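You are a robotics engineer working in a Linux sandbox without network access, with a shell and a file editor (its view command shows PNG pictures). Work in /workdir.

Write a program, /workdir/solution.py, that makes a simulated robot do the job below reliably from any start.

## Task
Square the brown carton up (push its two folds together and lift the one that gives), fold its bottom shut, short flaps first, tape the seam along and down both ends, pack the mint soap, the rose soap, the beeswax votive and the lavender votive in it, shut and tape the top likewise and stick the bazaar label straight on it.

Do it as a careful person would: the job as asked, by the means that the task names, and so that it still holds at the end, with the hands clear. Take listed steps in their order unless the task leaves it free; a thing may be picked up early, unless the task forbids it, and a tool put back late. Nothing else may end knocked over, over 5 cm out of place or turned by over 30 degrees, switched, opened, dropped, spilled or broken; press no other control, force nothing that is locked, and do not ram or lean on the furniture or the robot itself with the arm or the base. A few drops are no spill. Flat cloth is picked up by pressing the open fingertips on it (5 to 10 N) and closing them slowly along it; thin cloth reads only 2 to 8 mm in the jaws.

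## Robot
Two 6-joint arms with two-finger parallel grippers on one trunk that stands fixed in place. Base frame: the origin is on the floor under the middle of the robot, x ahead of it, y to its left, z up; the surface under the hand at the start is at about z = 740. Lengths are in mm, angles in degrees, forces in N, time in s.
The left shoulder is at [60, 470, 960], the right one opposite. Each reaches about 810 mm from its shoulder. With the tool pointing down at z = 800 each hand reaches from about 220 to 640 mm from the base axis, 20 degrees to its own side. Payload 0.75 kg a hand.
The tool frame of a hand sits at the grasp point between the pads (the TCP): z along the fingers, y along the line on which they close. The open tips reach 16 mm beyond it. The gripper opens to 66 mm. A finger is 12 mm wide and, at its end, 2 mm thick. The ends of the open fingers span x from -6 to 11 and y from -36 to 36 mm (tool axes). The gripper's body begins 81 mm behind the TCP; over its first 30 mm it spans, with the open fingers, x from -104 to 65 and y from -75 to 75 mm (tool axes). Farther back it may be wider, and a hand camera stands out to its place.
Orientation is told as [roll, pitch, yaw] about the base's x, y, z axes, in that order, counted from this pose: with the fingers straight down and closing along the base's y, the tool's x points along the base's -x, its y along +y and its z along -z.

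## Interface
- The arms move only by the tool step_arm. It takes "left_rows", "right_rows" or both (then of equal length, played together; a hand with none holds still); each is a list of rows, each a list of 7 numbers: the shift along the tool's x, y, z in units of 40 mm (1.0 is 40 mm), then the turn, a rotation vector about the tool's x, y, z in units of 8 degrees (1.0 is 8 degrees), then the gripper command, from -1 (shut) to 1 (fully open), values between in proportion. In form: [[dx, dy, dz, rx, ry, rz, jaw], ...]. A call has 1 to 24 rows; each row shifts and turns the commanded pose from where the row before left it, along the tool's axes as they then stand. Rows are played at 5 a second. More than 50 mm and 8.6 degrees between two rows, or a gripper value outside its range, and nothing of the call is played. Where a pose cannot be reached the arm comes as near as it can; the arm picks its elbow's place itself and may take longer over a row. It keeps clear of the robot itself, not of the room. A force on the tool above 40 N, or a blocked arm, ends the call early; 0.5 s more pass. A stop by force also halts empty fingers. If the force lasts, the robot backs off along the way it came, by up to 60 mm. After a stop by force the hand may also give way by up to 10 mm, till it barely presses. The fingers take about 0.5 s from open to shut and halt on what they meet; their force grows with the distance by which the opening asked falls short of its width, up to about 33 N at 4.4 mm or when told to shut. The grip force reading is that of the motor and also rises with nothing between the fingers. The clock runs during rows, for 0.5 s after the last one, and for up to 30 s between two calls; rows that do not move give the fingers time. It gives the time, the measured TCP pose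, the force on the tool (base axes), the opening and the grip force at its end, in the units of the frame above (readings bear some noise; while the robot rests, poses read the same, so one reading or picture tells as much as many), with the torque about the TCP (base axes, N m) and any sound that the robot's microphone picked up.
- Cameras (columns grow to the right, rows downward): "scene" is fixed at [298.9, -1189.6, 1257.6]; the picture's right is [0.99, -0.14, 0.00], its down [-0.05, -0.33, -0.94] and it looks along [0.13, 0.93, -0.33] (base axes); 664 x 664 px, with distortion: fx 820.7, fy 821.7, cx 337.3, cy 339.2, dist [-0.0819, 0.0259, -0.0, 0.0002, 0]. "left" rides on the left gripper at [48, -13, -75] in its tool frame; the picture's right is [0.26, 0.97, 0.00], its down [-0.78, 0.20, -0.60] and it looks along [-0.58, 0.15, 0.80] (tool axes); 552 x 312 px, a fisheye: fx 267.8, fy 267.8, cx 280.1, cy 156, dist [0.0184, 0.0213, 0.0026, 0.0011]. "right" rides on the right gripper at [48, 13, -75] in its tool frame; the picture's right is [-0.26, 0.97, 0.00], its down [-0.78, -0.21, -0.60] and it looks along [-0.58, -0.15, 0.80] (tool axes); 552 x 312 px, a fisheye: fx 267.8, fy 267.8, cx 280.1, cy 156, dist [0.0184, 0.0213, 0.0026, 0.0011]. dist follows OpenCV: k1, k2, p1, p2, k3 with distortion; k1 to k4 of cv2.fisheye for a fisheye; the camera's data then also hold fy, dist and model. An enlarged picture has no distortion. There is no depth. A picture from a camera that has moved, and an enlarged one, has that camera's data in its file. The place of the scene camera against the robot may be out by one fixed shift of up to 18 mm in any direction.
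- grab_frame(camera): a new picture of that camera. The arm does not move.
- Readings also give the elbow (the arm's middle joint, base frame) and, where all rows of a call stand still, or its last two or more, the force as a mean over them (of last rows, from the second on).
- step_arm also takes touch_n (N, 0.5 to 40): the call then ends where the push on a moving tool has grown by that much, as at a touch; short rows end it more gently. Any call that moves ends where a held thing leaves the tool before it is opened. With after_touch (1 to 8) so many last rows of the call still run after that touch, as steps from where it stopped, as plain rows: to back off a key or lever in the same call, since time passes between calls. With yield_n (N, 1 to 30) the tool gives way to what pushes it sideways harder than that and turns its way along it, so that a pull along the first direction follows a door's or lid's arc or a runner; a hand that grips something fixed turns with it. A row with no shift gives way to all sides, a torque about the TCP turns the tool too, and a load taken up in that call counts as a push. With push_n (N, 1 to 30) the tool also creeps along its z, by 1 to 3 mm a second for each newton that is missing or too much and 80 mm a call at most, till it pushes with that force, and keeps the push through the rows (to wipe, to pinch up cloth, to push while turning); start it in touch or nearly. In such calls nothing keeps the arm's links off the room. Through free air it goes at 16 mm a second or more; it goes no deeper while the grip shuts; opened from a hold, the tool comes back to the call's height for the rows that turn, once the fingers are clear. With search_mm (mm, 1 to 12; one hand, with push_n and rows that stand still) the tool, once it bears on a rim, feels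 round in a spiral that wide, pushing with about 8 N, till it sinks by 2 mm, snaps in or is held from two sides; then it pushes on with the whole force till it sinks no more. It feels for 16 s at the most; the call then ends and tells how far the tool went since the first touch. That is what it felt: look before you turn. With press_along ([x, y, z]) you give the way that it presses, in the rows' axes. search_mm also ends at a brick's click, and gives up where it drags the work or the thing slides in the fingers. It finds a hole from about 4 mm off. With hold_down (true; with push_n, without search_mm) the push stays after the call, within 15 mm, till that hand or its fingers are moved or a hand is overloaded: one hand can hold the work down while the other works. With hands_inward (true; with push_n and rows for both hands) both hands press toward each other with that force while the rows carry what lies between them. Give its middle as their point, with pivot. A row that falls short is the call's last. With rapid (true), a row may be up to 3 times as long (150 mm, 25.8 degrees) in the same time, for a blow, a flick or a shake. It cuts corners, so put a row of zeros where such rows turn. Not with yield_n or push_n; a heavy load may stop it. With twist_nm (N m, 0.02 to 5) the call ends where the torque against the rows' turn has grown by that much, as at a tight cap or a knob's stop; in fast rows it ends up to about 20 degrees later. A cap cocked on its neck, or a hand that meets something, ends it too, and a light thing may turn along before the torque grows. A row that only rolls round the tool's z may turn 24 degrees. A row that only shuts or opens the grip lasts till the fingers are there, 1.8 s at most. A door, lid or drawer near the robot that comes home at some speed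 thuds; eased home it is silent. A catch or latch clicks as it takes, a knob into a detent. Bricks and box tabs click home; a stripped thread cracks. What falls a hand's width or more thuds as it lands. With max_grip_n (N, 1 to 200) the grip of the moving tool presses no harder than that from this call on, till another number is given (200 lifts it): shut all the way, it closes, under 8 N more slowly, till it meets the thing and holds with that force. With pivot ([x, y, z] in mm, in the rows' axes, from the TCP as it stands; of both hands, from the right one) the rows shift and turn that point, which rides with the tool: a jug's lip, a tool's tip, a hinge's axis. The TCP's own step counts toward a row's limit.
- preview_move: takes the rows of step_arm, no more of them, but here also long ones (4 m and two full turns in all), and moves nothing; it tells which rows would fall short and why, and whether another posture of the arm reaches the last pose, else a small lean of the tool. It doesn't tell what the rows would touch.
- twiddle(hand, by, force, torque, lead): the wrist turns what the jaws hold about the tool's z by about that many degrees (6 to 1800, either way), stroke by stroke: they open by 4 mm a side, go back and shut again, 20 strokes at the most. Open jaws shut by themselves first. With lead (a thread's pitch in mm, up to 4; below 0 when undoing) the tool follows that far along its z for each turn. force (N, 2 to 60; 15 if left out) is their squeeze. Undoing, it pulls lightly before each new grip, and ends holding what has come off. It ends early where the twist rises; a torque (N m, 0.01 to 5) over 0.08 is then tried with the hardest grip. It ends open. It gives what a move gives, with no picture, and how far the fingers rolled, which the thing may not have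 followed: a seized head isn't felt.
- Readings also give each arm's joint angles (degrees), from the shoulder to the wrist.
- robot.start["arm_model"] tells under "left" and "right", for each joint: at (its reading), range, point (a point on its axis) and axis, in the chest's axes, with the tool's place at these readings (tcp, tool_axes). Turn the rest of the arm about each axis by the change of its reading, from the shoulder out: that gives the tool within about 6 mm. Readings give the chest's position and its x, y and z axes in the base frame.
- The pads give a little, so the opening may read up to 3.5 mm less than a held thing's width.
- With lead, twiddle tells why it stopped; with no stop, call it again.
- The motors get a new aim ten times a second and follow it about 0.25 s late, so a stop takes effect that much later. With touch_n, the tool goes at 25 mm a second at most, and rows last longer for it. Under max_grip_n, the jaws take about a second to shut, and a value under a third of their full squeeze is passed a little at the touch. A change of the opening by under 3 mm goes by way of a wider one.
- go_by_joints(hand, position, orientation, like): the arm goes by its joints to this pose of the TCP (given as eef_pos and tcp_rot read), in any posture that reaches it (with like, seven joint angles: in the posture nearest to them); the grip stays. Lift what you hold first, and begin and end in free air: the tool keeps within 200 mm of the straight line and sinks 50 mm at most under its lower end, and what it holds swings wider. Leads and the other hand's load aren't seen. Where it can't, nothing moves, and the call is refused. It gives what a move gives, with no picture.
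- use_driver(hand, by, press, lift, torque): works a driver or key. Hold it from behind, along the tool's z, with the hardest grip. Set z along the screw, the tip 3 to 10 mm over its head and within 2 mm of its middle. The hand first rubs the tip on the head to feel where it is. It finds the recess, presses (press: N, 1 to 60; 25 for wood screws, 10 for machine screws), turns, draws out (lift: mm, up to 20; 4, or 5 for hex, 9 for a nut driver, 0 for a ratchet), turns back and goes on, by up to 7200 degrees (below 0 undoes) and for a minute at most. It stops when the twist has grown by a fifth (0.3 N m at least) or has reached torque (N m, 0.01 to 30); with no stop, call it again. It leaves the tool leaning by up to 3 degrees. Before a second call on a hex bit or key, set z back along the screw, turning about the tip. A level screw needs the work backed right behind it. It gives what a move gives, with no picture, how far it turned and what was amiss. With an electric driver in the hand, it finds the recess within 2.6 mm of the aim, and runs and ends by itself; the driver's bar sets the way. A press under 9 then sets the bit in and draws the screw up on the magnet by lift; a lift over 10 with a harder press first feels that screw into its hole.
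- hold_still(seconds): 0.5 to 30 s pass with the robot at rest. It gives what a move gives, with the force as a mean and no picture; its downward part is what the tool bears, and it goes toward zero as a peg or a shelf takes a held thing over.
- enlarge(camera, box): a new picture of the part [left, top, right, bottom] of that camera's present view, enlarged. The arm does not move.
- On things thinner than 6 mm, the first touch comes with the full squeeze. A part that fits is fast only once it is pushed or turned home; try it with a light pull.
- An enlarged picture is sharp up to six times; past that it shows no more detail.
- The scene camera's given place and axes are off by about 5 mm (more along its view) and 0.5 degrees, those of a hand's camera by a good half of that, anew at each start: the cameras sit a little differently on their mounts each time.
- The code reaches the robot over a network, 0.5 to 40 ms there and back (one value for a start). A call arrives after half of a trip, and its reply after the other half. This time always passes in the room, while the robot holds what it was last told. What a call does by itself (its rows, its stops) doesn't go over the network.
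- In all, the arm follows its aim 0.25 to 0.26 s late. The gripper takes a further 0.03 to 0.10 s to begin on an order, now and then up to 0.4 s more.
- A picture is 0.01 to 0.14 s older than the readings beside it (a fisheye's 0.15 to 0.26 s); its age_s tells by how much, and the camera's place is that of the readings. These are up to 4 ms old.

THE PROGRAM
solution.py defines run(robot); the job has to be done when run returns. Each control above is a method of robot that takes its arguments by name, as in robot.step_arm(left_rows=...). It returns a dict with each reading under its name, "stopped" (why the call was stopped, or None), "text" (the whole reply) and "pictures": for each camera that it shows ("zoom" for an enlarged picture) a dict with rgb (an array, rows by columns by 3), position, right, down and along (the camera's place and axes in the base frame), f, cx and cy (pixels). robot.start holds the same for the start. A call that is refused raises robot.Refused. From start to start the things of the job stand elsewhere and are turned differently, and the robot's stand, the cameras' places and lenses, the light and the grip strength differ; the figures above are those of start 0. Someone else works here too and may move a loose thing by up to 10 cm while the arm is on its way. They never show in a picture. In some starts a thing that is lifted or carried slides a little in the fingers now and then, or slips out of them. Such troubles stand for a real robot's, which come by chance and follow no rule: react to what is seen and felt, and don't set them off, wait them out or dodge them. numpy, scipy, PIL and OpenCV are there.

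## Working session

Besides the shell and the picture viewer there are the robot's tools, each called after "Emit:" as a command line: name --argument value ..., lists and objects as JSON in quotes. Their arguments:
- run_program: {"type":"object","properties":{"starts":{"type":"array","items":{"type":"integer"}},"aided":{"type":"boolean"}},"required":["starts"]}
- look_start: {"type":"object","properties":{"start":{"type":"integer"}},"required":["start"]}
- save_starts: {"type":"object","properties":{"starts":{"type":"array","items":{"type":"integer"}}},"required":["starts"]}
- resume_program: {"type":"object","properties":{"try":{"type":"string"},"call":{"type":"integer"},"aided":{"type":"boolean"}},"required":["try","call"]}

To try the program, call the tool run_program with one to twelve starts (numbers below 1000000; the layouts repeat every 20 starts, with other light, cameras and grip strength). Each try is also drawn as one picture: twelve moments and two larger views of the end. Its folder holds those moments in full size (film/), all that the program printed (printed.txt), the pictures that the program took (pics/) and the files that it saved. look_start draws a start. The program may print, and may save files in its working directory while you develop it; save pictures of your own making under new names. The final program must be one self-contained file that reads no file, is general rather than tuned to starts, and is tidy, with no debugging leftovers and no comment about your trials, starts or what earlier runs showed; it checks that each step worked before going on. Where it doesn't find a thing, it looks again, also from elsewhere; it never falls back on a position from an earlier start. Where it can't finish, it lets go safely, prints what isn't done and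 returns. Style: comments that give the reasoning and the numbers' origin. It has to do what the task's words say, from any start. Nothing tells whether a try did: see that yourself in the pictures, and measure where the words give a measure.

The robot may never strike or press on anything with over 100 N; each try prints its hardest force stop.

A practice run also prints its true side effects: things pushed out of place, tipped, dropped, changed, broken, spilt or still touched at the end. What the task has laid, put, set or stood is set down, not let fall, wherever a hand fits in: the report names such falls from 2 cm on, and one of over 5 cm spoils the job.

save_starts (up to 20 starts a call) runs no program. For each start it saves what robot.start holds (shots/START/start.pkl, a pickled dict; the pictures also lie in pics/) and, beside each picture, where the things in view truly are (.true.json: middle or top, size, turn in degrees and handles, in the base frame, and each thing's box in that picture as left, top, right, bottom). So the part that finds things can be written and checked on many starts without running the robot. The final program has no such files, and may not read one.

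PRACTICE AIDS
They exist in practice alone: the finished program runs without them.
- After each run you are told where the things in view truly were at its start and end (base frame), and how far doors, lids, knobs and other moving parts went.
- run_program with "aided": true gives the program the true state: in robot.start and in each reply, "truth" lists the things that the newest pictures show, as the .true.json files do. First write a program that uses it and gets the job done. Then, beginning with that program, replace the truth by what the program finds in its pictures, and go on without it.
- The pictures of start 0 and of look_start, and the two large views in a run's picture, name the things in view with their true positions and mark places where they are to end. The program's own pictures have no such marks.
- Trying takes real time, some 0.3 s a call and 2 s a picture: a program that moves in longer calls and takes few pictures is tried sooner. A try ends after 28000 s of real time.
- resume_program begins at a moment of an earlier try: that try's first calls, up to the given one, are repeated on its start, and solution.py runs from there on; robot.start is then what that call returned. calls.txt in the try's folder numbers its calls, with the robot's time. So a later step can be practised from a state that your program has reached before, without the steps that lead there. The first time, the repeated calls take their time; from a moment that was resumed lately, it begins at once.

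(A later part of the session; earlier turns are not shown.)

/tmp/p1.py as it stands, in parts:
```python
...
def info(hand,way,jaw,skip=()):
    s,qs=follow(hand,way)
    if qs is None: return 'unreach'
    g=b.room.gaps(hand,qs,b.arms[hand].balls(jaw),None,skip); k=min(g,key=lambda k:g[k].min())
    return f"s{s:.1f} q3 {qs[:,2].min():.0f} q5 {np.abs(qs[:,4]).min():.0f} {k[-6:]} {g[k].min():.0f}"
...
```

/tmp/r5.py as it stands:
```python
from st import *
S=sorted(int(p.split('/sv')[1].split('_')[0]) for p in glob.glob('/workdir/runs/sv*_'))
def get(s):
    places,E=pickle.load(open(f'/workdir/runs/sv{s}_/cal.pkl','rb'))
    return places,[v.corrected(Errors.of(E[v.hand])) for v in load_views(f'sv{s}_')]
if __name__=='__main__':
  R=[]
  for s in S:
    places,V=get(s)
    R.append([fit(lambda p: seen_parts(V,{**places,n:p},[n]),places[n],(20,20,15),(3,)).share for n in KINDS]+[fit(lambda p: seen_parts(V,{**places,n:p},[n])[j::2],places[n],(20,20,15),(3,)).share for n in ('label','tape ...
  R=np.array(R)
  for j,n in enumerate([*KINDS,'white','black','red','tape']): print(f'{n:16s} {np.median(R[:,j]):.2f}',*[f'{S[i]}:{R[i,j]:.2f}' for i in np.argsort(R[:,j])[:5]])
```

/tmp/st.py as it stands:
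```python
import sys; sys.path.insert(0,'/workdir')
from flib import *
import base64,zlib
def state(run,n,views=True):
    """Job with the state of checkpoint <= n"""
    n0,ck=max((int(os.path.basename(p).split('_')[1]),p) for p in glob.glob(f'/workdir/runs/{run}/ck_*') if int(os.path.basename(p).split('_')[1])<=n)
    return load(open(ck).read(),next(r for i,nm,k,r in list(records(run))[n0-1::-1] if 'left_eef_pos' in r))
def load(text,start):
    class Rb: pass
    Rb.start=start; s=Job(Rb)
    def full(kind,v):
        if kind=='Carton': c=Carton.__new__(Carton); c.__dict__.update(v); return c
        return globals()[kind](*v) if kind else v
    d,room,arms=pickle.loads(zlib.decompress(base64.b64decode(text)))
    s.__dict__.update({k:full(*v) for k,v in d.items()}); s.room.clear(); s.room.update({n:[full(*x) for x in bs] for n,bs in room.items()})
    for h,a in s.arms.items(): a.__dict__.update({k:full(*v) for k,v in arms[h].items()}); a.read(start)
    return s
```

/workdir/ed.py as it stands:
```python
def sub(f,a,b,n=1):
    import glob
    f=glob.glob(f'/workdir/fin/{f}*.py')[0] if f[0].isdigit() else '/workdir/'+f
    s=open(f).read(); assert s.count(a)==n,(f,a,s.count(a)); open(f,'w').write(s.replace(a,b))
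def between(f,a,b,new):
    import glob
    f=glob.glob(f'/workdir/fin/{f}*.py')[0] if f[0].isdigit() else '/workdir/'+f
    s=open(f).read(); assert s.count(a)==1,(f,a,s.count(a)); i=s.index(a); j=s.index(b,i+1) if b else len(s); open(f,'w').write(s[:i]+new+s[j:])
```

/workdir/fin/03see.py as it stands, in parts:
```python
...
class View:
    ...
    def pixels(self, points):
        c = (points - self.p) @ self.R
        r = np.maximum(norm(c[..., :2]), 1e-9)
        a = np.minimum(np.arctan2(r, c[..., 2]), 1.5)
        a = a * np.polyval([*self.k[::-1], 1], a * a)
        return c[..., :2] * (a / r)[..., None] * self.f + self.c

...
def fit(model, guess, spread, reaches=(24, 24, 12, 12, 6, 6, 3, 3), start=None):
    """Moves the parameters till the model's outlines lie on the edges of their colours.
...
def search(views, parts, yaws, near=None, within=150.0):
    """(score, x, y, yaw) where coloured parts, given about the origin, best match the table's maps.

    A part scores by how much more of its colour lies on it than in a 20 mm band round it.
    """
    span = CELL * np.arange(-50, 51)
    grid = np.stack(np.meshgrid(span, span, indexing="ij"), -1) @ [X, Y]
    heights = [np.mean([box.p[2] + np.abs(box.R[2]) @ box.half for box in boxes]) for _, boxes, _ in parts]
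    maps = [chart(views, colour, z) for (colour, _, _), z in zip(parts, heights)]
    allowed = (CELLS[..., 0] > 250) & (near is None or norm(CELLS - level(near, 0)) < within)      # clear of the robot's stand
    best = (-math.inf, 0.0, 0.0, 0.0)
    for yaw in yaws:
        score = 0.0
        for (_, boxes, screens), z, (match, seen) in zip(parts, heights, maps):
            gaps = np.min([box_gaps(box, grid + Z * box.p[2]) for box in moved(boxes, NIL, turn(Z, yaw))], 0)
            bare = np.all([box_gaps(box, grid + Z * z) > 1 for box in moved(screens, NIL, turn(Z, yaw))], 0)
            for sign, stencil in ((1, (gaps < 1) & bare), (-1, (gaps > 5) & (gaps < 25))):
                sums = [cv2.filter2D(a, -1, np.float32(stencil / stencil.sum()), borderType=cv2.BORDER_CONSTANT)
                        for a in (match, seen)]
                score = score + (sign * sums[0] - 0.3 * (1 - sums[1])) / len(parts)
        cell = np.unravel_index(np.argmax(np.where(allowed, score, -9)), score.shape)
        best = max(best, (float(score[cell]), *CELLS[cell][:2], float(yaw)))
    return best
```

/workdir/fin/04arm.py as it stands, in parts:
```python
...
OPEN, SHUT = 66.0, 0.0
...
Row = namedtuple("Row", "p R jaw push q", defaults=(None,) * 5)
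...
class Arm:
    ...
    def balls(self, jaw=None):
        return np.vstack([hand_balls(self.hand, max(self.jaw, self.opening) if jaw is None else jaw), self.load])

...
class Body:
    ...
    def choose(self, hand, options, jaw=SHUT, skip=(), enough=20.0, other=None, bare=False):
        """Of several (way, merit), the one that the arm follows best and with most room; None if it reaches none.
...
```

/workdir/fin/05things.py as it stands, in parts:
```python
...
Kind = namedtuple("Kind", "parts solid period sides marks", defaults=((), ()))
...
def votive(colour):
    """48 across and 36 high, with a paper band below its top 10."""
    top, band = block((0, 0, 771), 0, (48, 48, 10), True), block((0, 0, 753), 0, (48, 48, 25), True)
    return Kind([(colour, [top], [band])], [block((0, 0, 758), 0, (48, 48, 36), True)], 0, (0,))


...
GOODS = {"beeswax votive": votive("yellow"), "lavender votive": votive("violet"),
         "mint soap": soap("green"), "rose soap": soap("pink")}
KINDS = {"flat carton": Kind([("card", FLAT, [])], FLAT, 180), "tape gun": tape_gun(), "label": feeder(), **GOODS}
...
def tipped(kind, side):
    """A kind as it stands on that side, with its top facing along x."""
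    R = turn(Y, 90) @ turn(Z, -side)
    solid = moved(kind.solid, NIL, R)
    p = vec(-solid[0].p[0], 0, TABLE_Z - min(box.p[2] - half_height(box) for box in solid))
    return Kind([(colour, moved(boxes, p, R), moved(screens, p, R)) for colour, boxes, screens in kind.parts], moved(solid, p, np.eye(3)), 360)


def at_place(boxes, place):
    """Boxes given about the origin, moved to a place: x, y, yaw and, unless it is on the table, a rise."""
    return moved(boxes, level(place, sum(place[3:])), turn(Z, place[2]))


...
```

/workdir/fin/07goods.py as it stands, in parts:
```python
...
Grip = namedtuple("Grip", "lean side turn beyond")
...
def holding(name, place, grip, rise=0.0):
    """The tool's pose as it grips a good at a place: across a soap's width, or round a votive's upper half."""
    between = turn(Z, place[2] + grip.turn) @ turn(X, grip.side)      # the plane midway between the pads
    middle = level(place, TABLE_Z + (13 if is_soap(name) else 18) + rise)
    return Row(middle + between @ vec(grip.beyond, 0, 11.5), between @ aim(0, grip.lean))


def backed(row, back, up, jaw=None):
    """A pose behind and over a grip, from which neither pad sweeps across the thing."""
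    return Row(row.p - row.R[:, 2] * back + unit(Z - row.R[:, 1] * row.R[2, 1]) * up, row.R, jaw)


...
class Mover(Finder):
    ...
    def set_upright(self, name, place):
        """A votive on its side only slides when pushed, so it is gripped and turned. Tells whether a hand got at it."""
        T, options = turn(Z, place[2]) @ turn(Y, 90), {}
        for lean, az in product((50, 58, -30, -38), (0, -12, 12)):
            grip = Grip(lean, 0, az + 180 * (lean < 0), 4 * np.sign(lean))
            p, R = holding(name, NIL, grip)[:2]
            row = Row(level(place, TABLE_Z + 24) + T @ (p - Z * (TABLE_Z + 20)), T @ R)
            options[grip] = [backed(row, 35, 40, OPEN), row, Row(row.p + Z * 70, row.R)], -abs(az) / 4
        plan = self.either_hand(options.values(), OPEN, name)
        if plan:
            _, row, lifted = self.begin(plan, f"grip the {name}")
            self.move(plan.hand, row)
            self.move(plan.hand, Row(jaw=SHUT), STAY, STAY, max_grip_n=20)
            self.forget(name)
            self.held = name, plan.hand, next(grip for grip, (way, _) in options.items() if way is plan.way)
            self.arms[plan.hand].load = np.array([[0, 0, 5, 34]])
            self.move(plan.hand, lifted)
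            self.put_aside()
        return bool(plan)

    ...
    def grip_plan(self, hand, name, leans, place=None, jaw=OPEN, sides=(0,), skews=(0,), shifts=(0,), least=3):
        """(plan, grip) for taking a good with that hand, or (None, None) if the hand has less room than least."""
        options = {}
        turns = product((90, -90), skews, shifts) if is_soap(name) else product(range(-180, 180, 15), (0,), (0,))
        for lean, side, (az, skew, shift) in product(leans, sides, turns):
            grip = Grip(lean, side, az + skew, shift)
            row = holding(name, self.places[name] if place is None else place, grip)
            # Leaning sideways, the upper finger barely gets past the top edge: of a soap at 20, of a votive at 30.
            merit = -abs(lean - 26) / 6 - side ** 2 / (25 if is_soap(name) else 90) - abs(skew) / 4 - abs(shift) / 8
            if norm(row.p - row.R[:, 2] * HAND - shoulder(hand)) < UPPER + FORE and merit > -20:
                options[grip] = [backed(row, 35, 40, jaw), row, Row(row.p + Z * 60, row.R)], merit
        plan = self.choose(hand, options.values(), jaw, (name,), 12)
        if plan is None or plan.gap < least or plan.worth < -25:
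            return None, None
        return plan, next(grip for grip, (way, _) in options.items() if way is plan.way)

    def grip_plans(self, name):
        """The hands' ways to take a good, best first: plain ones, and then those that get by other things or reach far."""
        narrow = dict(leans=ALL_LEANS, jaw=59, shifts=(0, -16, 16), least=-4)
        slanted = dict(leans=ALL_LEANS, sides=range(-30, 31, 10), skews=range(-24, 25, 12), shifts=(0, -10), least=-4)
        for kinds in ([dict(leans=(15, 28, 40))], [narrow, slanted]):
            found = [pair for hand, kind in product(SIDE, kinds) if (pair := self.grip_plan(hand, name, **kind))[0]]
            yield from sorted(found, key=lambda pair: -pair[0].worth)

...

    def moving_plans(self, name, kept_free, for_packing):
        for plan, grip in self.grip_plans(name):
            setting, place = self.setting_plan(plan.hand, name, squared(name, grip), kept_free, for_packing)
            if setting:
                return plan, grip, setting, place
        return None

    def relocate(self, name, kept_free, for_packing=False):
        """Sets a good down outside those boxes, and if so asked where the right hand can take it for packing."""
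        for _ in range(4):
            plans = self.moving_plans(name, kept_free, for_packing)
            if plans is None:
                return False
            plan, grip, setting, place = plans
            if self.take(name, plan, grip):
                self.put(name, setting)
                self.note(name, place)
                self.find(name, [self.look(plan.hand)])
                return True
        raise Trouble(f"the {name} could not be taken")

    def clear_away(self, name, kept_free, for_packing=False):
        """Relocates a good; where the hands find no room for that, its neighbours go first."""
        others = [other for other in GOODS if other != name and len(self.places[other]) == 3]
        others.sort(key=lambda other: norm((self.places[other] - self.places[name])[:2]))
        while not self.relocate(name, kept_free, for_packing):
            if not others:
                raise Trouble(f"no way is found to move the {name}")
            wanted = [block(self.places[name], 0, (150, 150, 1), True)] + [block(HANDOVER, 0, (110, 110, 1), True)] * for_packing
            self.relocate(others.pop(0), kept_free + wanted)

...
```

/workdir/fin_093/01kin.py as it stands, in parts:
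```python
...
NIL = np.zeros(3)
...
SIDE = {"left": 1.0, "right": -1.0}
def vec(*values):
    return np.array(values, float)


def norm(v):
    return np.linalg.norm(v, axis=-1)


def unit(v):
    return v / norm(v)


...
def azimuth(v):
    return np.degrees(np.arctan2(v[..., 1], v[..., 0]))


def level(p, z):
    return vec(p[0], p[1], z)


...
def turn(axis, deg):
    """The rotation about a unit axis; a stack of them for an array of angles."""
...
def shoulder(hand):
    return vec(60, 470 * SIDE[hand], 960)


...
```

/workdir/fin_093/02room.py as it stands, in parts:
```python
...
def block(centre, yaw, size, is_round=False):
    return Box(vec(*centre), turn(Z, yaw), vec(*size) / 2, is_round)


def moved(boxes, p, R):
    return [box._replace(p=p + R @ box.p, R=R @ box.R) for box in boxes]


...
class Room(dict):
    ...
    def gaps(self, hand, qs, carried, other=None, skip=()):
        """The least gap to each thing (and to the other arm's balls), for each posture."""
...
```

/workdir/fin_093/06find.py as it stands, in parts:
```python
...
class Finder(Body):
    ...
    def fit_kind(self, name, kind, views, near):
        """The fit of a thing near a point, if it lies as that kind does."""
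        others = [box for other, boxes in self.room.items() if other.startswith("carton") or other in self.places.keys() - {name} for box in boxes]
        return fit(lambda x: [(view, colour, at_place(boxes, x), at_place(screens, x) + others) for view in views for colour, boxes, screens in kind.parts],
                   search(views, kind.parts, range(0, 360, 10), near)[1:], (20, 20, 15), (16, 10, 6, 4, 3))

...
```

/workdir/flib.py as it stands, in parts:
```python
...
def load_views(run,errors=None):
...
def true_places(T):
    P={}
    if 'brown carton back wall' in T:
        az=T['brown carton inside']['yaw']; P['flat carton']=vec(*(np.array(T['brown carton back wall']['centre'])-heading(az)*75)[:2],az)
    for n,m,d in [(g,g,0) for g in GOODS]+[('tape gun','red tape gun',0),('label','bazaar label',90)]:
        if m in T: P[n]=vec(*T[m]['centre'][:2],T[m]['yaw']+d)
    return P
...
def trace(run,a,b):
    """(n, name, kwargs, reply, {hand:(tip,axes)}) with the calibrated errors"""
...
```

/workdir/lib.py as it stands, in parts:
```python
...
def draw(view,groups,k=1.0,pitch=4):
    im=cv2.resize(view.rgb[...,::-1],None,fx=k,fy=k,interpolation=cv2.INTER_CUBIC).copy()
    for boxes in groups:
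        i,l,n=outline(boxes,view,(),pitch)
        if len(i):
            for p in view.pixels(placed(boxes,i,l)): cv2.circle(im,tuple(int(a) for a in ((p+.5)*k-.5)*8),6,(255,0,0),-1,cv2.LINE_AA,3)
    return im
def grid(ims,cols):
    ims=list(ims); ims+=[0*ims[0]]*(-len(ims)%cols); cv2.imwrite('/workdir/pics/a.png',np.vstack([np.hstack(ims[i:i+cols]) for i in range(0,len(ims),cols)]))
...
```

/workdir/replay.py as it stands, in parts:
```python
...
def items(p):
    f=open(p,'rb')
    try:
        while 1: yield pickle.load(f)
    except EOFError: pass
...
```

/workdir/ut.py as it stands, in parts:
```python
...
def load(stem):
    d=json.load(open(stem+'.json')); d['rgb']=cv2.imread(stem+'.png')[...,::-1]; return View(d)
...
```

```bash
cd /workdir
sed -n '/spread the top/,/SKIP/p' runs/094_start69/log.txt | cut -c1-130 | tail -12; grep -n "take\|grip the\|set the" runs/094_start82/log.txt | cut -c1-110; for s in 72 82 84; do echo $s; grep -A0 "lay_strip\|is_taped\|contrast" runs/094_start$s/log.txt | tr -s ' ' | tr '\n' ';' | cut -c1-900; echo; done
cat > /tmp/r9.py <<'E'
from st import *
run,name=sys.argv[1],sys.argv[2]; last=None
for n,nm,k,r,o in trace(run,0,2000):
    t=next((t for t in r.get('truth') or [] if t['name']==name),None)
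    if t and (last is None or norm(vec(*t['centre'])-last)>2):
        last=vec(*t['centre']); print(n,nm,last,t['yaw'],*[f"{h[0]}{(o[h][0]-last).round()} o{r[h+'_opening']:.0f}" for h in SIDE if h+'_rows' in k])
E
cd /tmp; python3 r9.py 094_start82 "lavender votive"; python3 r9.py 094_start69 "rose soap"
```

```text
   [593] right set the mint soap down: gap 8 worth -11 az 65 lean 26
    [606] see_packed True 0
   [611] see [ 390. -205.  129.   93.    0.  -26.    0.  -24.] 0.79 234
[611] t=1202 pack the mint soap [ 33.4 -24.7 -32.4] yaw 26 tilt 5
  [611] take rose soap
  [622] take rose soap
   [631] left set the rose soap down: gap 16 worth 9 az 60 lean 28
  [642] take rose soap
  [651] take rose soap
  [667] take rose soap
   [673] left set the rose soap down: gap 24 worth 9 az -120 lean 28
[688] SKIP pack the rose soap take
1:  [43] take beeswax votive
2:   [50] left set the beeswax votive down: gap 26 worth 9 az -75 lean 28
3:  [64] take lavender votive
80:  [633] take mint soap
81:   [641] left set the mint soap down: gap 23 worth 9 az -120 lean 15
82:  [656] take mint soap
83:   [667] right set the mint soap down: gap 10 worth -5 az 69 lean 26
87:  [687] take rose soap
88:   [695] left set the rose soap down: gap 24 worth 9 az -120 lean 28
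89:  [706] take rose soap
90:   [715] right set the rose soap down: gap 8 worth 4 az -119 lean 26
94:  [736] take beeswax votive
95:   [747] left set the beeswax votive down: gap 29 worth 9 az -105 lean 28
96:  [760] take beeswax votive
97:   [771] right set the beeswax votive down: gap 0 worth -11 az 8 lean 26
72
 [221] is_taped False 0;--; [313] lay_strip;--; contrast right 62/0 25/1 -; contrast left - 10/0 1/0; contrast right 60/0 38/0 -; contrast left - 14/31 4/0; [398] is_taped False 0;--; [417] lay_strip;--; contrast right 62/0 23/0 -; contrast left - 9/0 65/0; [496] is_taped True 0;--; [776] is_taped False 0;--; [873] lay_strip;--; contrast right 63/0 46/0 -; contrast left - 11/4 64/0; [957] is_taped True 0;

82
 [247] is_taped False 0;--; [339] lay_strip;--; contrast right 57/0 23/0 -; contrast left - 12/0 1/0; contrast right 59/0 33/0 -; contrast left - 12/35 1/0; [436] is_taped False 0;--; [458] lay_strip;--; contrast right 59/0 23/0 -; contrast left - 12/0 67/0; [544] is_taped True 0;--; [887] is_taped False 0;--; [987] lay_strip;--; contrast right 60/0 35/0 -; contrast left - 15/0 63/0; [1070] is_taped True 0;

84
 [270] is_taped False 0;--; [371] lay_strip;--; contrast right 53/0 14/0 -; contrast left - 2/0 0/0; contrast right 43/0 22/0 -; contrast left - 2/41 1/0; [455] is_taped False 0;--; [475] lay_strip;--; contrast right 54/0 13/0 -; contrast left - 0/0 65/0; [560] is_taped True 0;--; [882] is_taped False 0;--; [976] lay_strip;--; contrast right 55/0 27/0 -; contrast left - 1/0 71/0; [1067] is_taped True 0;

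3 step_arm [605.  75. 758.] 20.0 l[-287.  170.  312.] o66
68 step_arm [647.  40. 758.] 27.0 l[-53.  40.  33.] o66
3 step_arm [467.  64. 753.] 93.0 l[-143.  176.  324.] o66
133 step_arm [472.  59. 753.] 95.0 l[-21. -96.  86.] o45
137 step_arm [467. 113. 753.] 93.0 l[-22. -97.  82.] o0
630 step_arm [468. 116. 753.] 94.0 l[10.  4. -0.] o45
631 step_arm [466. 118. 807.] 94.0 l[10.  5. -1.] o45
632 step_arm [385.  54. 808.] 151.0 l[ 6. 13. -0.] o45
633 step_arm [388.  54. 812.] 151.0 l[ 5. 13. -1.] o45
634 step_arm [388.  55. 758.] 151.0 l[ 6. 12. -0.] o45
635 step_arm [389.  55. 756.] 151.0 l[ 5. 12. -1.] o45
636 step_arm [389.  55. 753.] 151.0 l[ 6. 12. -1.] o45
645 step_arm [363.  35. 753.] 147.0 r[18. 21. 64.] o66
646 step_arm [334.  15. 753.] 144.0 r[52. 40. 66.] o66
658 step_arm [335.  12. 753.] 145.0 l[ 8.  6. 17.] o66
659 step_arm [351. -18. 753.] 145.0 l[-9. 33. 16.] o0
660 step_arm [350. -16. 753.] 146.0 l[-8. 31. 17.] o66
672 step_arm [352. -18. 753.] 146.0 l[-4. -2. -3.] o45
673 step_arm [349. -14. 806.] 146.0 l[-3. -3. -4.] o45
674 step_arm [391.  60. 807.] 150.0 l[-3. -3. -3.] o45
675 step_arm [389.  57. 816.] 150.0 l[-2. -3. -3.] o45
678 step_arm [389.  55. 765.] 150.0 l[-4. -2. -3.] o45
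679 step_arm [388.  56. 761.] 150.0 l[-3. -3. -3.] o45
680 step_arm [389.  56. 758.] 150.0 l[-4. -3. -3.] o45
681 step_arm [389.  55. 756.] 150.0 l[-4. -2. -3.] o45
683 step_arm [391.  54. 753.] 150.0 l[-3. -3. -3.] o45
```

```bash
cd /workdir; sed -n '/def roll/,$p' fin/10tape.py; cd /tmp; python3 g14.py 094_start72:398 094_start82:436 094_start84:455 094_start72:496; python3 - <<'E'
import pickle,numpy as np
for s in (72,82,84,70,81):
    tr=pickle.load(open(f'/workdir/runs/094_start{s}/tape.pkl','rb')); i=next(i for i,t in enumerate(tr) if t[1][0]>=124)
    print(s,*[f"{t[1][0]:.0f},{t[1][1]:.0f}>{t[2].astype(int).tolist()}o{t[3]:.0f}{t[4][:4]}".replace(' ','') for t in tr[i:i+11]])
E
```

```text
    def rolling(self, along, up, tilt, push_along=0.0, push_down=0.0):
        """The tool's pose for a mark of the roller's way."""
        e, (p, R) = self.carton.out(1) @ turn(Z, 90), self.gun
        nose, back = e * sind(tilt) - Z * cosd(tilt), -e * cosd(tilt) - Z * sind(tilt)
        axes = np.column_stack([nose, back, np.cross(nose, back)]) @ R.T
        roller = self.carton.top + e * along + np.cross(Z, e) * self.aside + Z * up
        return Row(roller - axes @ (p + R @ ROLLER), axes, SHUT, e * push_along - Z * push_down)

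    def roller(self, p, R):
        """The roller's place as (along, across, up) with the gun sitting like that in the fingers."""
        return (self.right.at + self.right.axes @ (p + R @ ROLLER) - self.carton.top) @ self.carton.R

    def roll(self, *marks, speed=50.0):
        """Takes the roller through the marks, and gives its place."""
        way = []
        for a, b in zip([self.mark, *marks], marks):
            # The gun turns about its roller, which straight legs of the tool follow only if they are short.
            a, b = (np.pad(vec(*mark), (0, 5 - len(mark))) for mark in (a, b))
            way += [self.rolling(*mark) for mark in np.linspace(a, b, int(abs(a[2] - b[2]) / 6) + 2)[1:]]
        self.move("right", *way, speed=speed)
        self.mark = marks[-1]
        return self.roller(*self.gun)

    def steer(self):
        """Aims the roller back over the seam, as tape that runs over 17 mm beside it does not hold, and the gun along it."""
        found = self.fit_gun()
        off = self.roller(*gun_in_hand(found.x) if sound(found) else self.gun)[1]
        self.aside -= np.clip(off + CREEP, -12, 12)
        if sound(found):
            # Turned 4 degrees too far, the gun is pressed on to the palm by the far wall, and not off it.
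            (p0, R0), (_, R) = self.gun, gun_in_hand(vec(*GRIP, max(found.x[3] - 4, 40), 0, 0))
            self.gun = p0 + (R0 - R) @ ROLLER, R

    def far_tilt(self):
        """The flatter the gun lies at the far wall, the less its push prises the jaws; the robot's stand sets the limit."""
        for tilt in range(-78, -62, 2):
            plan = self.choose("right", [([self.rolling(*mark[:2], tilt) for mark in STRIP_END[:2]], 0)], 22, ("carton",))
            if plan and plan.gap > 1:
                return tilt
        return -62

    def press_wall(self, mark, opening):
        """Presses the roller on an end wall till the handle begins to prise the jaws apart; gives the mark for that.

        The tape needs about 3 N. The force reading cannot tell that, but the grip gives way at about 4.
        """
        along, up, tilt = mark
        for force in np.arange(3, 15, 1.25):
            # Where the gun lies flat, it tips as the grip gives, and its roller would sink.
            mark = along, up + force / 2 * (tilt < 0), tilt, -force * np.sign(along)
            self.roll(mark, mark, speed=30)
            if self.right.opening > opening + (1.5 if tilt < 0 else 1):
                break
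        return mark

    def holding_plan(self, strip):
        """The left hand's way to press the carton down behind the roller, clear of the gun at the far wall."""
        c = self.carton
        points, radii = arm_balls("right", strip.qs[-len(strip.qs) // 3::2], self.right.balls(22))
        other = points.reshape(-1, 3), np.tile(radii, len(points))
        options = []
        for along, yaw, lean, roll in product((35, 15, -5), range(0, 60, 10), (45, 55, 65), (180, 0)):
            R = aim(c.yaw + 90 + yaw, lean, roll)
            options.append(([tip_row(c.by_hinge(3, inward, up, along), R, SHUT, -Z * force)
                             for inward, up, force in ((-20, 60, 0), (58, 25, 0), (58, 3, 0), (58, 3, 13))], along / 10))
        return self.choose("left", options, SHUT, ("carton",), other=other)

    def is_taped(self):
        """Whether the tape runs without a gap from one end wall to the other."""
        c, shown = self.carton, False
        if not c.shut:
            return False
        for right, left in ((0, 165), (-30, 135)):
            for hand, toward, end in (("right", right, -1), ("left", left, 1)):
                self.park(*set(SIDE) - {hand})
                view = self.look_at(hand, c.top + c.R[:, 0] * END_WALL * end, 270, c.yaw + toward, 52)
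                contrast = tape_contrast(view, c)
                beside = np.pad(contrast, 3, "edge")      # a narrow gap is blurred, but still shows as a dip
                shown |= (contrast > 0.09) & ~(contrast < 0.55 * np.minimum(beside[:-6], beside[6:]))
            if shown.all():
                return True
        return False

    def seal(self):
        """Shuts the long flaps and tapes them; a strip with a gap is covered by another."""
        for _ in range(4):
            if self.is_taped():
                return
            self.shut_long_flaps()
            self.take_gun()
            self.lay_strip()
            self.put_gun()
            self.park("left")
            self.see_carton({}, {1: 45, 3: 45}, looks=END_LOOKS)
        if not self.carton.shut:
            raise Trouble("the tape does not hold the flaps")
        if not self.is_taped():
            self.flaws.append("one strip of tape has a gap")

    def lay_strip(self):
        """Lays tape from the near end wall over the seam and down the far one, while the left hand holds the carton."""
        self.aside, marks = -CREEP, STRIP_START + STRIP_MIDDLE + STRIP_END
        plan = self.choose("right", [([self.rolling(*mark) for mark in marks], 0)], 22, ("carton",))
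        self.begin(plan, "run the tape gun over the carton")
        hold = self.holding_plan(plan)
        if hold is None or not self.see_gun_in_hand():
            raise Trouble("the tape cannot be laid")
        self.heard, self.mark = "", STRIP_START[0]
        self.roll(STRIP_START[1], speed=80)
        self.settle("right")
        opening = self.right.opening
        force = self.press_wall(STRIP_START[2], opening)[3]
        wall = self.roll((*STRIP_START[3], force), speed=30)[0]
        # Pressed on the wall, the roller jumps forward as it tops the corner. It is set down close to that.
        for up in range(-6, 25, 3):
            if self.roll((STRIP_START[3][0], up, 10, force))[0] > wall + 14:
                break
        self.roll((-98, up, 8), (-98, 5, 5, 0, 4), (-96, 5, 5, 0, 4), speed=25)
        self.steer()
        self.roll(*STRIP_MIDDLE[:2])
        # Half the strip holds the flaps while the left hand moves round behind the roller.
        self.move("left", Row(push=NIL), Row(self.left.p + Z * 30), speed=80)
        self.go("left", hold.way[0], hold.qs[0])
        self.roll(*STRIP_MIDDLE[2:])
        self.steer()
        self.move("left", *hold.way[1:], STAY)
        top = max(self.roll((92, 6, -60, 1, 2))[2], 8)
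        for along in range(96, 150, 4):
            if top - self.roll((along, 6, -60, 1, 2))[2] > 5:
                break
        # The roller has dropped off the corner. The tape bridges the gap only if the wall is met close below that.
        tilt = self.far_tilt()
        up = -11 - self.roll((along, 0, tilt))[2]
        self.steer()
        along, up, *rest = self.press_wall((STRIP_END[0][0], up, tilt), opening)
        self.roll((along, up - 46, *rest), speed=20)
        self.roll(*STRIP_END[2:], speed=60)
        # The tape rips as it comes off the roll and snaps where it ends; the carton is not let go while it hangs on it.
        if self.heard.rfind("snap") <= self.heard.rfind("rip"):
            self.roll((120, 130, -30), speed=60)
        self.move("left", Row(push=NIL), *hold.way[1::-1], speed=80)
094_start72:398 [43 44 44 44 43 42 42 40 38 37 79 68 73 71 70 70 69 68 69 70 69 64 27  3  1  1]
094_start82:436 [29 31 30 29 28 27 25 26 71 82  2  1  1  1  1  1  1  3  2  2  1  1  0  2  1  2]
094_start84:455 [ 7  7  6  4  3  2  3  3  4 45  4  3  1  1  1  2  0  0  1  1  2  3  2  3  3  6]
094_start72:496 [42 43 44 44 43 41 41 39 38 36 78 69 73 71 70 74 73 70 68 69 68 67 67 65 66 67]
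72 140,70>[145,-2,65]o24snap -145,-52>[-147,-3,-57]o22 -122,-52>[-125,-7,-48]o22 -122,-52>[-124,-7,-48]o22 -122,-52>[-122,-7,-48]o22 -122,-52>[-119,-7,-48]o22rip -122,-52>[-116,-8,-48]o22 -122,-52>[-112,-9,-48]o23 -122,-52>[-111,-10,-48]o23 -122,-10>[-111,-8,-6]o23rip -122,-6>[-110,-10,-1]o23
82 124,6>[131,-14,-5]o22 124,0>[128,-17,-10]o22 122,1>[127,-5,-13]o22 122,1>[126,-5,-12]o22 122,2>[126,-4,-11]o22 122,3>[124,-3,-11]o22 122,3>[121,-2,-12]o22 122,4>[118,-1,-11]o23 122,4>[117,-1,-10]o23 122,5>[114,0,-11]o23 122,6>[107,0,-9]o23
84 140,70>[147,-1,67]o23 120,130>[128,-1,131]o23snap -145,-52>[-144,-4,-57]o22 -122,-52>[-125,-5,-51]o22 -122,-52>[-122,-4,-50]o22 -122,-52>[-119,-4,-50]o22rip -122,-52>[-115,-6,-50]o22 -122,-52>[-112,-6,-50]o23 -122,-10>[-113,-6,-8]o23rip -122,-6>[-112,-6,-3]o23 -122,-3>[-112,-6,-2]o23
70 140,70>[147,-9,66]o22snap -145,-52>[-148,-7,-47]o22 -122,-52>[-127,-6,-53]o22 -122,-52>[-126,-6,-54]o22 -122,-52>[-123,-5,-53]o22rip -122,-52>[-121,-5,-54]o22 -122,-52>[-119,-6,-53]o22 -122,-52>[-118,-6,-53]o22 -122,-52>[-115,-6,-53]o22 -122,-52>[-112,-7,-53]o22 -122,-52>[-110,-7,-53]o23
81 140,70>[144,-2,64]o22snap -145,-52>[-146,-6,-50]o22 -122,-52>[-126,-3,-56]o22 -122,-52>[-124,-4,-55]o22 -122,-52>[-121,-4,-55]o22rip -122,-52>[-120,-4,-55]o22 -122,-52>[-118,-4,-55]o22 -122,-52>[-117,-4,-54]o22 -122,-52>[-112,-4,-54]o23 -122,-10>[-110,-5,-13]o23snap -122,-6>[-110,-6,-8]o23
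```

View /workdir/pics/a.png

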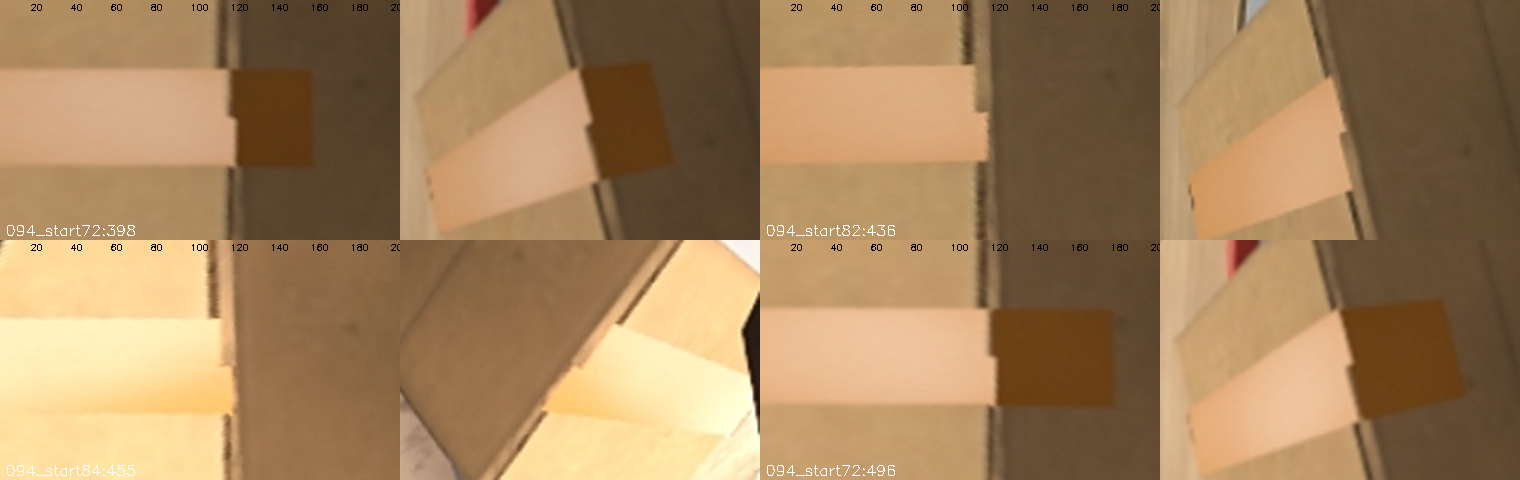

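```bash
cd /workdir; grep -n "HAND\b.*=\|UPPER.*=" fin/01kin.py | head -3; sed -n '/^def follow/,/^def hand_balls/p' fin/01kin.py | head -40; sed -n '/^def hand_balls/,/^def arm/p' fin/0[12]*.py | head -24
cat > /tmp/s1.py <<'E'
from st import *
b=state('094_start82',789); name='lavender votive'; print(b.places[name])
for hand in SIDE:
  out=[]
  az0=azimuth(level(b.places[name],0)-shoulder(hand))
  for lean,daz,beyond,rise,side in product(range(48,85,6),(-15,0,15),(0,-6,-12),(0,),(0,)):
    g=Grip(lean,side,az0+daz-b.places[name][2],beyond); row=holding(name,b.places[name],g,rise)
    p=b.choose(hand,[([backed(row,35,40,OPEN),row,Row(row.p+Z*60,row.R)],0)],OPEN,(name,),12)
    if p:
        G=b.room.gaps(hand,p.qs,b.arms[hand].balls(OPEN),None,(name,)); out.append((round(p.worth),round(p.gap),lean,daz,beyond,{n:round(v.min()) for n,v in G.items() if v.min()<5}))
  print(hand,*sorted(out,key=lambda o:-o[0])[:5],sep='\n')
E
cd /tmp; python3 s1.py
```

```text
100:UPPER, UPPER_BEND, FORE, HAND = math.hypot(60, 300), math.degrees(math.atan2(60, 300)), 300.0, 199.8
def follow(hand, way):
    """(strain, postures) of the easier way of the wrist along straight legs; strain is inf if neither does."""
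    places, axes = [way[0].p[None]], [way[0].R[None]]
    for a, b in zip(way, way[1:]):
        v = rotvec(a.R.T @ b.R)
        t = np.linspace(0, 1, math.ceil(max(norm(b.p - a.p) / 25, norm(v) / 8, 0.1)) + 1)[1:]
        places.append(a.p + (b.p - a.p) * t[:, None])
        axes.append(a.R @ turn(v / max(norm(v), 1e-9), norm(v) * t))
    best = (math.inf, None)
    for qs in postures(hand, np.concatenate(places), np.concatenate(axes)):
        if np.all((qs > Q_LOW + 6) & (qs < Q_HIGH - 6)) and np.all(np.abs(np.diff(qs, axis=0)) < 40):
            # A stretched elbow and a straight wrist are where the arm follows worst.
            strain = max((45 - qs[:, 2].min()) / 15, (28 - np.abs(qs[:, 4]).min()) / 15, 0.2 * (qs[0, 4] < 0))
            best = min(best, (strain, qs), key=lambda found: found[0])
    return best
def hand_balls(hand, jaw):
    """Balls (x, y, z, radius) in the tool's frame that cover the hand, as measured on enlarged pictures."""
    balls = [(48, -13 * SIDE[hand], -75, 18), (-55, 0, -128, 20), (-92, 9, -114, 21), (-92, -9, -114, 21),
             (0, 0, -130, 35), (0, 0, -165, 33), (0, 0, -200, 38)]
    for s in (-1, 1):
        y = jaw / 2
        balls += [(2, s * (y + 1), 10, 6), (2, s * (y + 4), -6, 11), (0, s * (y + 5), -72, 16)]
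        for x in (-1, 1):
            balls += [(7 * x, s * (y + 10), -28, 12), (16 * x, s * (y + 13), -52, 14),
                      (18 * x, s * 20, -96, 18), (12 * x, s * 58, -96, 18)]
    return np.array(balls, float)


def arm_balls(hand, qs, carried):
[640.8  46.9 271.9]
left
(-35, -6, 48, 0, -6, {'label': -6})
(-35, -6, 54, 15, -12, {'label': -6})
(-41, -7, 48, 0, -12, {'label': -7})
(-42, -8, 60, 15, -12, {'label': -8})
(-63, -16, 54, -15, -12, {'label': -16})
right
```

```bash
cd /workdir; cat > /tmp/e1.py <<'E'
from ed import *
sub('03','((1, (gaps < 1) & bare), (-1,','((1, (gaps < 1) * (bare + 0.01)), (-1,')
sub('05','''    """48 across and 36 high, with a paper band below its top 10."""
    top, band = block((0, 0, 771), 0, (48, 48, 10), True), block((0, 0, 753), 0, (48, 48, 25), True)
    return Kind([(colour, [top], [band])], [block((0, 0, 758), 0, (48, 48, 36), True)], 0, (0,))''','''    """48 across and 36 high, with a paper band round its middle."""
    wax, band = block((0, 0, 758), 0, (48, 48, 36), True), block((0, 0, 757), 0, (49, 49, 18), True)
    return Kind([(colour, [wax], [band])], [wax], 0, (0,))''')
sub('07','else product(range(-180, 180, 15), (0,), (0,))','else product(range(-180, 180, 15), (0,), (0, -8)[:1 + (least < -4)])')
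sub('07','plan.worth < -25:','plan.worth < min(-25, 6 * least):')
sub('07','def grip_plans(self, name):','def grip_plans(self, name, least=-4):')
sub('07','shifts=(0, -16, 16), least=-4)','shifts=(0, -16, 16), least=least)')
sub('07','shifts=(0, -10), least=-4)','shifts=(0, -10), least=least)')
sub('07','''    def moving_plans(self, name, kept_free, for_packing):
        for plan, grip in self.grip_plans(name):''','''    def moving_plans(self, name, kept_free, for_packing, least):
        for plan, grip in self.grip_plans(name, least):''')
sub('07','def relocate(self, name, kept_free, for_packing=False):','def relocate(self, name, kept_free, for_packing=False, least=-4):')
sub('07','self.moving_plans(name, kept_free, for_packing)','self.moving_plans(name, kept_free, for_packing, least)')
sub('07','''        while not self.relocate(name, kept_free, for_packing):
''','''        # In the end, the hand may come as close to things as the slack in the balls round it allows.
        while not self.relocate(name, kept_free, for_packing, -4 if others else -9):
''')
E
cp fin/05things.py /tmp/05old.py; PYTHONPATH=. python3 /tmp/e1.py
cat > /tmp/s2.py <<'E'
from r5 import *
b=state('094_start82',789); name='lavender votive'
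t=time.time(); print([(p.hand,round(p.gap),round(p.worth),tuple(g)) for p,g in b.grip_plans(name,-9)],time.time()-t)
def old(colour):
    top, band = block((0, 0, 771), 0, (48, 48, 10), True), block((0, 0, 753), 0, (48, 48, 25), True)
    return Kind([(colour, [top], [band])], [block((0, 0, 758), 0, (48, 48, 36), True)], 0, (0,))
ims=[]
for run,a,z in (('094_start69',141,170),('094_start79',171,197),('094_start88',147,175)):
    b=state(run,a); name='beeswax votive'; V=[v for v in load_views(run) if a<v.info['n']<z][-3:]; T=V[-1].info['truth'][name]
    for k in (KINDS[name],tipped(KINDS[name],0)):
        f=b.fit_kind(name,k,V,T['centre']); print(run,T['centre'],T['tilt'],f.x,round(f.share,2))
    for v in V[:2]:
        c=v.pixels(vec(*T['centre'])).astype(int); im=np.pad(draw(v,[at_place(k.solid,f.x)],2),((100,100),(100,100),(0,0))); ims.append(im[2*c[1]:2*c[1]+200,2*c[0]:2*c[0]+200])
grid(ims,6)
R=[]
for p in sorted(glob.glob('/workdir/runs/09[24]_*/views.pkl')):
    for v in load_views(p.split('/')[-2]):
        for name,col in (('beeswax votive','yellow'),('lavender votive','violet')):
            if v.info['stage']=='pack the '+name and name in v.info['fresh']:
                c=vec(*v.info['truth'][name]['centre']); px=v.pixels(c)
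                if norm(c-v.p)<300 and 60<px[0]<500 and 30<px[1]<280 and c[2]<770:
                    r=[c[2]>761]
                    for k in (old(col),votive(col)):
                        f=fit(lambda x:[(v,a,at_place(bx,np.r_[x,c[2]-758]),at_place(s,np.r_[x,c[2]-758])) for a,bx,s in k.parts],c*(1,1,0)+(3,-3,0),(20,20,15),(16,10,6,4,3)); r+=[*(f.x-c)[:2],f.share]
                    R.append(r)
R=np.array(R,float); np.set_printoptions(precision=2)
for j in (0,1):
    Q=R[R[:,0]==j]; print(len(Q),Q.std(0),np.percentile(Q[:,[3,6]],(0,5,50),axis=0).T,np.percentile(norm(Q[:,1:3]-Q[:,4:6]),(50,95,100)))
E
cd /tmp; python3 s2.py
```

```text
[('left', 15, -16, (48, 20, 45, -8)), ('left', -3, -31, (48, 0, 60, -8))] 0.4197261333465576
094_start69 [452.0, 9.0, 758.0] 180 [455.3  16.1 265.6] 0.58
094_start69 [452.0, 9.0, 758.0] 180 [449.3  17.   93.7] 0.37
094_start79 [331.0, 130.0, 763.0] 87 [331.3 122.8 269.2] 0.42
094_start79 [331.0, 130.0, 763.0] 87 [333.9 123.2 -10.3] 0.22
094_start88 [354.0, 66.0, 763.0] 87 [352.6  66.3 271. ] 0.41
094_start88 [354.0, 66.0, 763.0] 87 [355.7  66.2 -12.8] 0.29
49 [0.   4.3  3.2  0.22 4.57 3.81 0.13] [[0.15 0.39 0.92]
 [0.48 0.59 0.89]] [0.84 2.87 4.31]
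numpy/_core/_methods.py:222: RuntimeWarning: Degrees of freedom <= 0 for slice
  ret = _var(a, axis=axis, dtype=dtype, out=out, ddof=ddof,
numpy/_core/_methods.py:180: RuntimeWarning: invalid value encountered in divide
  arrmean = um.true_divide(arrmean, div, out=arrmean,
numpy/_core/_methods.py:211: RuntimeWarning: invalid value encountered in divide
  ret = um.true_divide(
Traceback (most recent call last):
  File "/tmp/s2.py", line 28, in <module>
    Q=R[R[:,0]==j]; print(len(Q),Q.std(0),np.percentile(Q[:,[3,6]],(0,5,50),axis=0).T,np.percentile(norm(Q[:,1:3]-Q[:,4:6]),(50,95,100)))
                                          ~~~~~~~~~~~~~^^^^^^^^^^^^^^^^^^^^^^^^^^^^
IndexError: index -1 is out of bounds for axis 0 with size 0
```

View /workdir/pics/a.png

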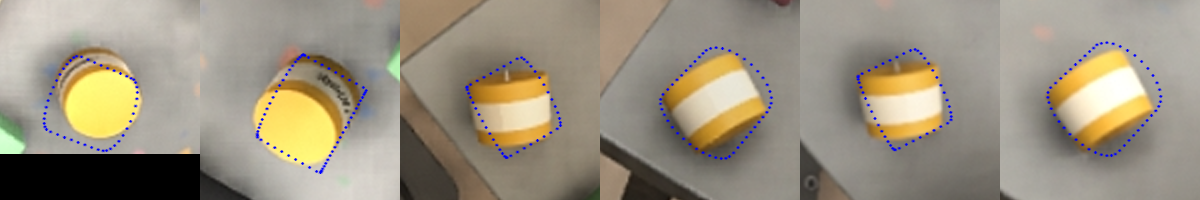

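```bash
cd /tmp; cat > s3.py <<'E'
from r5 import *
D=[]
for p in sorted(glob.glob('/workdir/runs/09[24]_*/views.pkl')):
    run=p.split('/')[-2]; V=load_views(run); b=state(run,int(glob.glob(f'/workdir/runs/{run}/ck_*_0.txt')[0].split('ck_')[1].split('_')[0])); tp=true_places(V[15].info['truth'])
    off=np.median([b.places[n]-tp[n] for n in GOODS],0)*(1,1,0)
    for v in V[16:]:
        for name,col in (('beeswax votive','yellow'),('lavender votive','violet')):
            if name in v.info['fresh'] and (v.info['stage']=='pack the '+name or v.info['stage'].startswith('squ')):
                c=vec(*v.info['truth'][name]['centre'])+off; px=v.pixels(c)
                if norm(c-v.p)<300 and 160<px[0]<400 and 30<px[1]<280 and c[2]<770: D.append((v,col,c))
print(len(D),np.bincount([int(c[2]-755) for _,_,c in D]))
def K(col,d,h,b0,b1,whole):
    wax=block((0,0,740+(h/2 if whole else (h+b1)/2)),0,(d,d,h if whole else h-b1),True); return [(col,[wax],[block((0,0,740+(b0+b1)/2),0,(d+whole,d+whole,b1-b0),True)])]
np.set_printoptions(precision=2)
for a in [(48,36,.5,25.5,0),(48,36,8,26,1),(46,36,8,26,1),(46,34,8,26,1),(46,32,8,24,1),(45,34,8,26,1),(44,34,8,26,1),(46,34,1,26,1)]:
    R=[]
    for v,col,c in D:
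        f=fit(lambda x:[(v,k,at_place(bx,np.r_[x,c[2]-758]),at_place(s,np.r_[x,c[2]-758])) for k,bx,s in K(col,*a)],c*(1,1,0)+(3,-3,0),(20,20,15),(16,10,6,4,3)); u=unit(level(c-v.p,0)); R.append([level(f.x-c,0)@u,norm((f.x-c)[:2]),f.share])
    R=np.array(R); print(a,'bias',np.median(R[:,0]).round(1),'err',np.percentile(R[:,1],(50,90)),'share',np.percentile(R[:,2],(3,10,50)))
E
python3 s3.py
```

```text
80 [ 0  0  0 80]
(48, 36, 0.5, 25.5, 0) bias 0.9 err [1.83 4.7 ] share [0.   0.51 0.92]
(48, 36, 8, 26, 1) bias -0.1 err [2.37 6.14] share [0.  0.6 0.9]
(46, 36, 8, 26, 1) bias 0.8 err [2.22 5.4 ] share [0.   0.61 0.84]
(46, 34, 8, 26, 1) bias 2.6 err [3.07 6.74] share [0.   0.45 0.7 ]
(46, 32, 8, 24, 1) bias 4.4 err [4.56 8.88] share [0.   0.39 0.57]
(45, 34, 8, 26, 1) bias 2.7 err [3.59 7.1 ] share [0.   0.39 0.57]
(44, 34, 8, 26, 1) bias 3.0 err [4.   7.32] share [0.   0.34 0.5 ]
(46, 34, 1, 26, 1) bias 2.8 err [3.5  9.18] share [0.   0.53 0.74]
```

```bash
cd /workdir; cp /tmp/05old.py fin/05things.py; cat > /tmp/e1.py <<'E'
from ed import *
sub('05','''with a paper band below its top 10."""''','''with a paper band round its middle."""''')
sub('05','block((0, 0, 753), 0, (48, 48, 25), True)','block((0, 0, 758), 0, (48, 48, 15), True)')
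sub('05','''    return Kind([(colour, moved(boxes, p, R), moved(screens, p, R)) for colour, boxes, screens in kind.parts], moved(solid, p, np.eye(3)), 360)''','''    parts = [(colour, moved(boxes, p, R), moved(screens, p, R)) for colour, boxes, screens in kind.parts]
    if not kind.period:      # a votive's foot then shows too, and looks like its top
        parts = [(colour, boxes + moved(boxes, NIL, turn(Z, 180)), screens) for colour, boxes, screens in parts]
    return Kind(parts, moved(solid, p, np.eye(3)), 360)''')
sub('07','''        T, options = turn(Z, place[2]) @ turn(Y, 90), {}
        for lean, az in product((50, 58, -30, -38), (0, -12, 12)):
            grip = Grip(lean, 0, az + 180 * (lean < 0), 4 * np.sign(lean))
''','''        options = {}
        for end, lean, az in product((0, 180), (50, 58, -30, -38), (0, -12, 12)):
            T, grip = turn(Z, place[2] + end) @ turn(Y, 90), Grip(lean, 0, az + 180 * (lean < 0), 4 * np.sign(lean))
''')
sub('07','options[grip] = [backed(row, 35, 40, OPEN), row, Row(row.p + Z * 70','options[end, grip] = [backed(row, 35, 40, OPEN), row, Row(row.p + Z * 70')
sub('07','plan.hand, next(grip for grip, (way, _)','plan.hand, next(grip for (_, grip), (way, _)')
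sub('07','so it is gripped and turned. Tells','so it is gripped and stood on end. Tells')
E
PYTHONPATH=. python3 /tmp/e1.py; cd /tmp; sed -i '/^R=\[\]/,$d' s2.py; python3 s2.py; cd /workdir; awk 'length>135{print FILENAME":"FNR": "length}' fin/*.py; awk 'length>120' fin/*.py | wc -l
```

```text
[('left', 15, -16, (48, 20, 45, -8)), ('left', -3, -31, (48, 0, 60, -8))] 0.4155426025390625
094_start69 [452.0, 9.0, 758.0] 180 [453.8  11.1 272.2] 0.49
094_start69 [452.0, 9.0, 758.0] 180 [448.7  16.2  96.2] 0.31
094_start79 [331.0, 130.0, 763.0] 87 [330.9 123.4 273.8] 0.32
094_start79 [331.0, 130.0, 763.0] 87 [333.4 122.2 241.6] 0.62
094_start88 [354.0, 66.0, 763.0] 87 [352.4  67.6 268.6] 0.3
094_start88 [354.0, 66.0, 763.0] 87 [354.7  66.1 243. ] 0.55
fin/06find.py:147: 147
fin/06find.py:148: 156
fin/09flaps.py:15: 142
fin/09flaps.py:130: 138
fin/09flaps.py:201: 140
fin/10tape.py:92: 139
fin/11pack.py:30: 140
61
```

```bash
cd /workdir
awk 'length>130{print FILENAME":"FNR":"$0}' fin/*.py | cut -c5-; head -32 fin/01kin.py; grep -n -i "trial\|run [0-9]\|start [0-9]\|earlier\|debug\|truth\|open(" fin/*.py | cut -c1-120
```

```text
06find.py:147:        others = [box for other, boxes in self.room.items() if other.startswith("carton") or other in self.places.keys() - {name} for box in boxes]
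06find.py:148:        return fit(lambda x: [(view, colour, at_place(boxes, x), at_place(screens, x) + others) for view in views for colour, boxes, screens in kind.parts],
06find.py:158:                kind, found = max(((kind, self.fit_kind(name, kind, views, near)) for kind in kinds), key=lambda pair: pair[1].share)
06find.py:204:        guesses = [np.r_[c.p[:2], c.yaw % 360, c.skew, [change.get(k, c.folds[k]) for k in range(8)]] for change in changes or [{}]]
07goods.py:108:        turns = product((90, -90), skews, shifts) if is_soap(name) else product(range(-180, 180, 15), (0,), (0, -8)[:1 + (least < -4)])
08open.py:58:                                        + [at_fold(fold - u * back + Z * z, end, BOARD) for back, z in ((18, 12), (30, 32))], merit))
09flaps.py:15:    marks = (outside - 35, 100, 0), (outside - 30, 52, 0), (outside - 4, 52, 0), (inward, 50, 3), (inward, 50, 3), (-25, 55, 0), (-35, 105, 0)
09flaps.py:127:                options = [(gathering(c, 1, -along, aim(c.yaw - 90 + yaw, lean, roll), inward), -abs(yaw) / 5 - abs(lean - 60) / 2)
09flaps.py:130:                options = [(gathering(c, 3, along, aim(c.yaw + 90 + yaw, lean, roll), inward), -yaw / 3 - abs(lean - 60) / 2 - along / 10)
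09flaps.py:201:                marks += [(grasp + Z * 50, c.yaw, roll, lean)] + [(vec(415, -170, 945), 95, each, 90) for each in np.linspace(roll, end, 7)]
10tape.py:64:            return [(view, colour, moved(boxes, p, R), moved(screens, p, R)) for colour, boxes, screens in KINDS["tape gun"].parts]
10tape.py:92:                stop = self.move("right", way[3], STAY, speed=80, may_stop=True) or self.move("right", STAY, may_stop=True, max_grip_n=200)
11pack.py:30:            options = [(spreading(c, 1, -along, aim(c.yaw + 90, lean, roll), OPEN, 60), 0) for lean, roll in product((-7, 0, 10), (0, 180))]
12label.py:49:                found.append((min(peel.worth, lay.worth) - abs(side) / 4 - norm(peel.qs[-1] - lay.qs[0]) / 10, peel, R, lay.qs[0]))
"""Makes up the brown carton, packs it, tapes it and labels it.

The hand cameras first measure the arms' own errors against the flat carton. From then on every step is
planned from a fresh look, done, and checked by sight, sound or feel before the next one begins.
Lengths are in mm, angles in degrees, forces in N.
"""
import copy
import math
import re
from collections import namedtuple
from contextlib import suppress
from itertools import product

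import cv2
import numpy as np
from scipy.spatial.transform import Rotation


class Trouble(Exception):
    """A step that cannot go on; the message tells what was seen or felt."""


# ---------------------------------------------------------------- geometry

X, Y, Z = np.eye(3)
NIL = np.zeros(3)
DOWN = np.diag([-1.0, 1.0, -1.0])      # the tool's axes at roll = pitch = yaw = 0
SIDE = {"left": 1.0, "right": -1.0}


def vec(*values):
    return np.array(values, float)
fin/08open.py:166:    def push_open(self, left, right, u, skew):
fin/08open.py:253:            self.push_open(*plans, heading(place[2]), skew)
```

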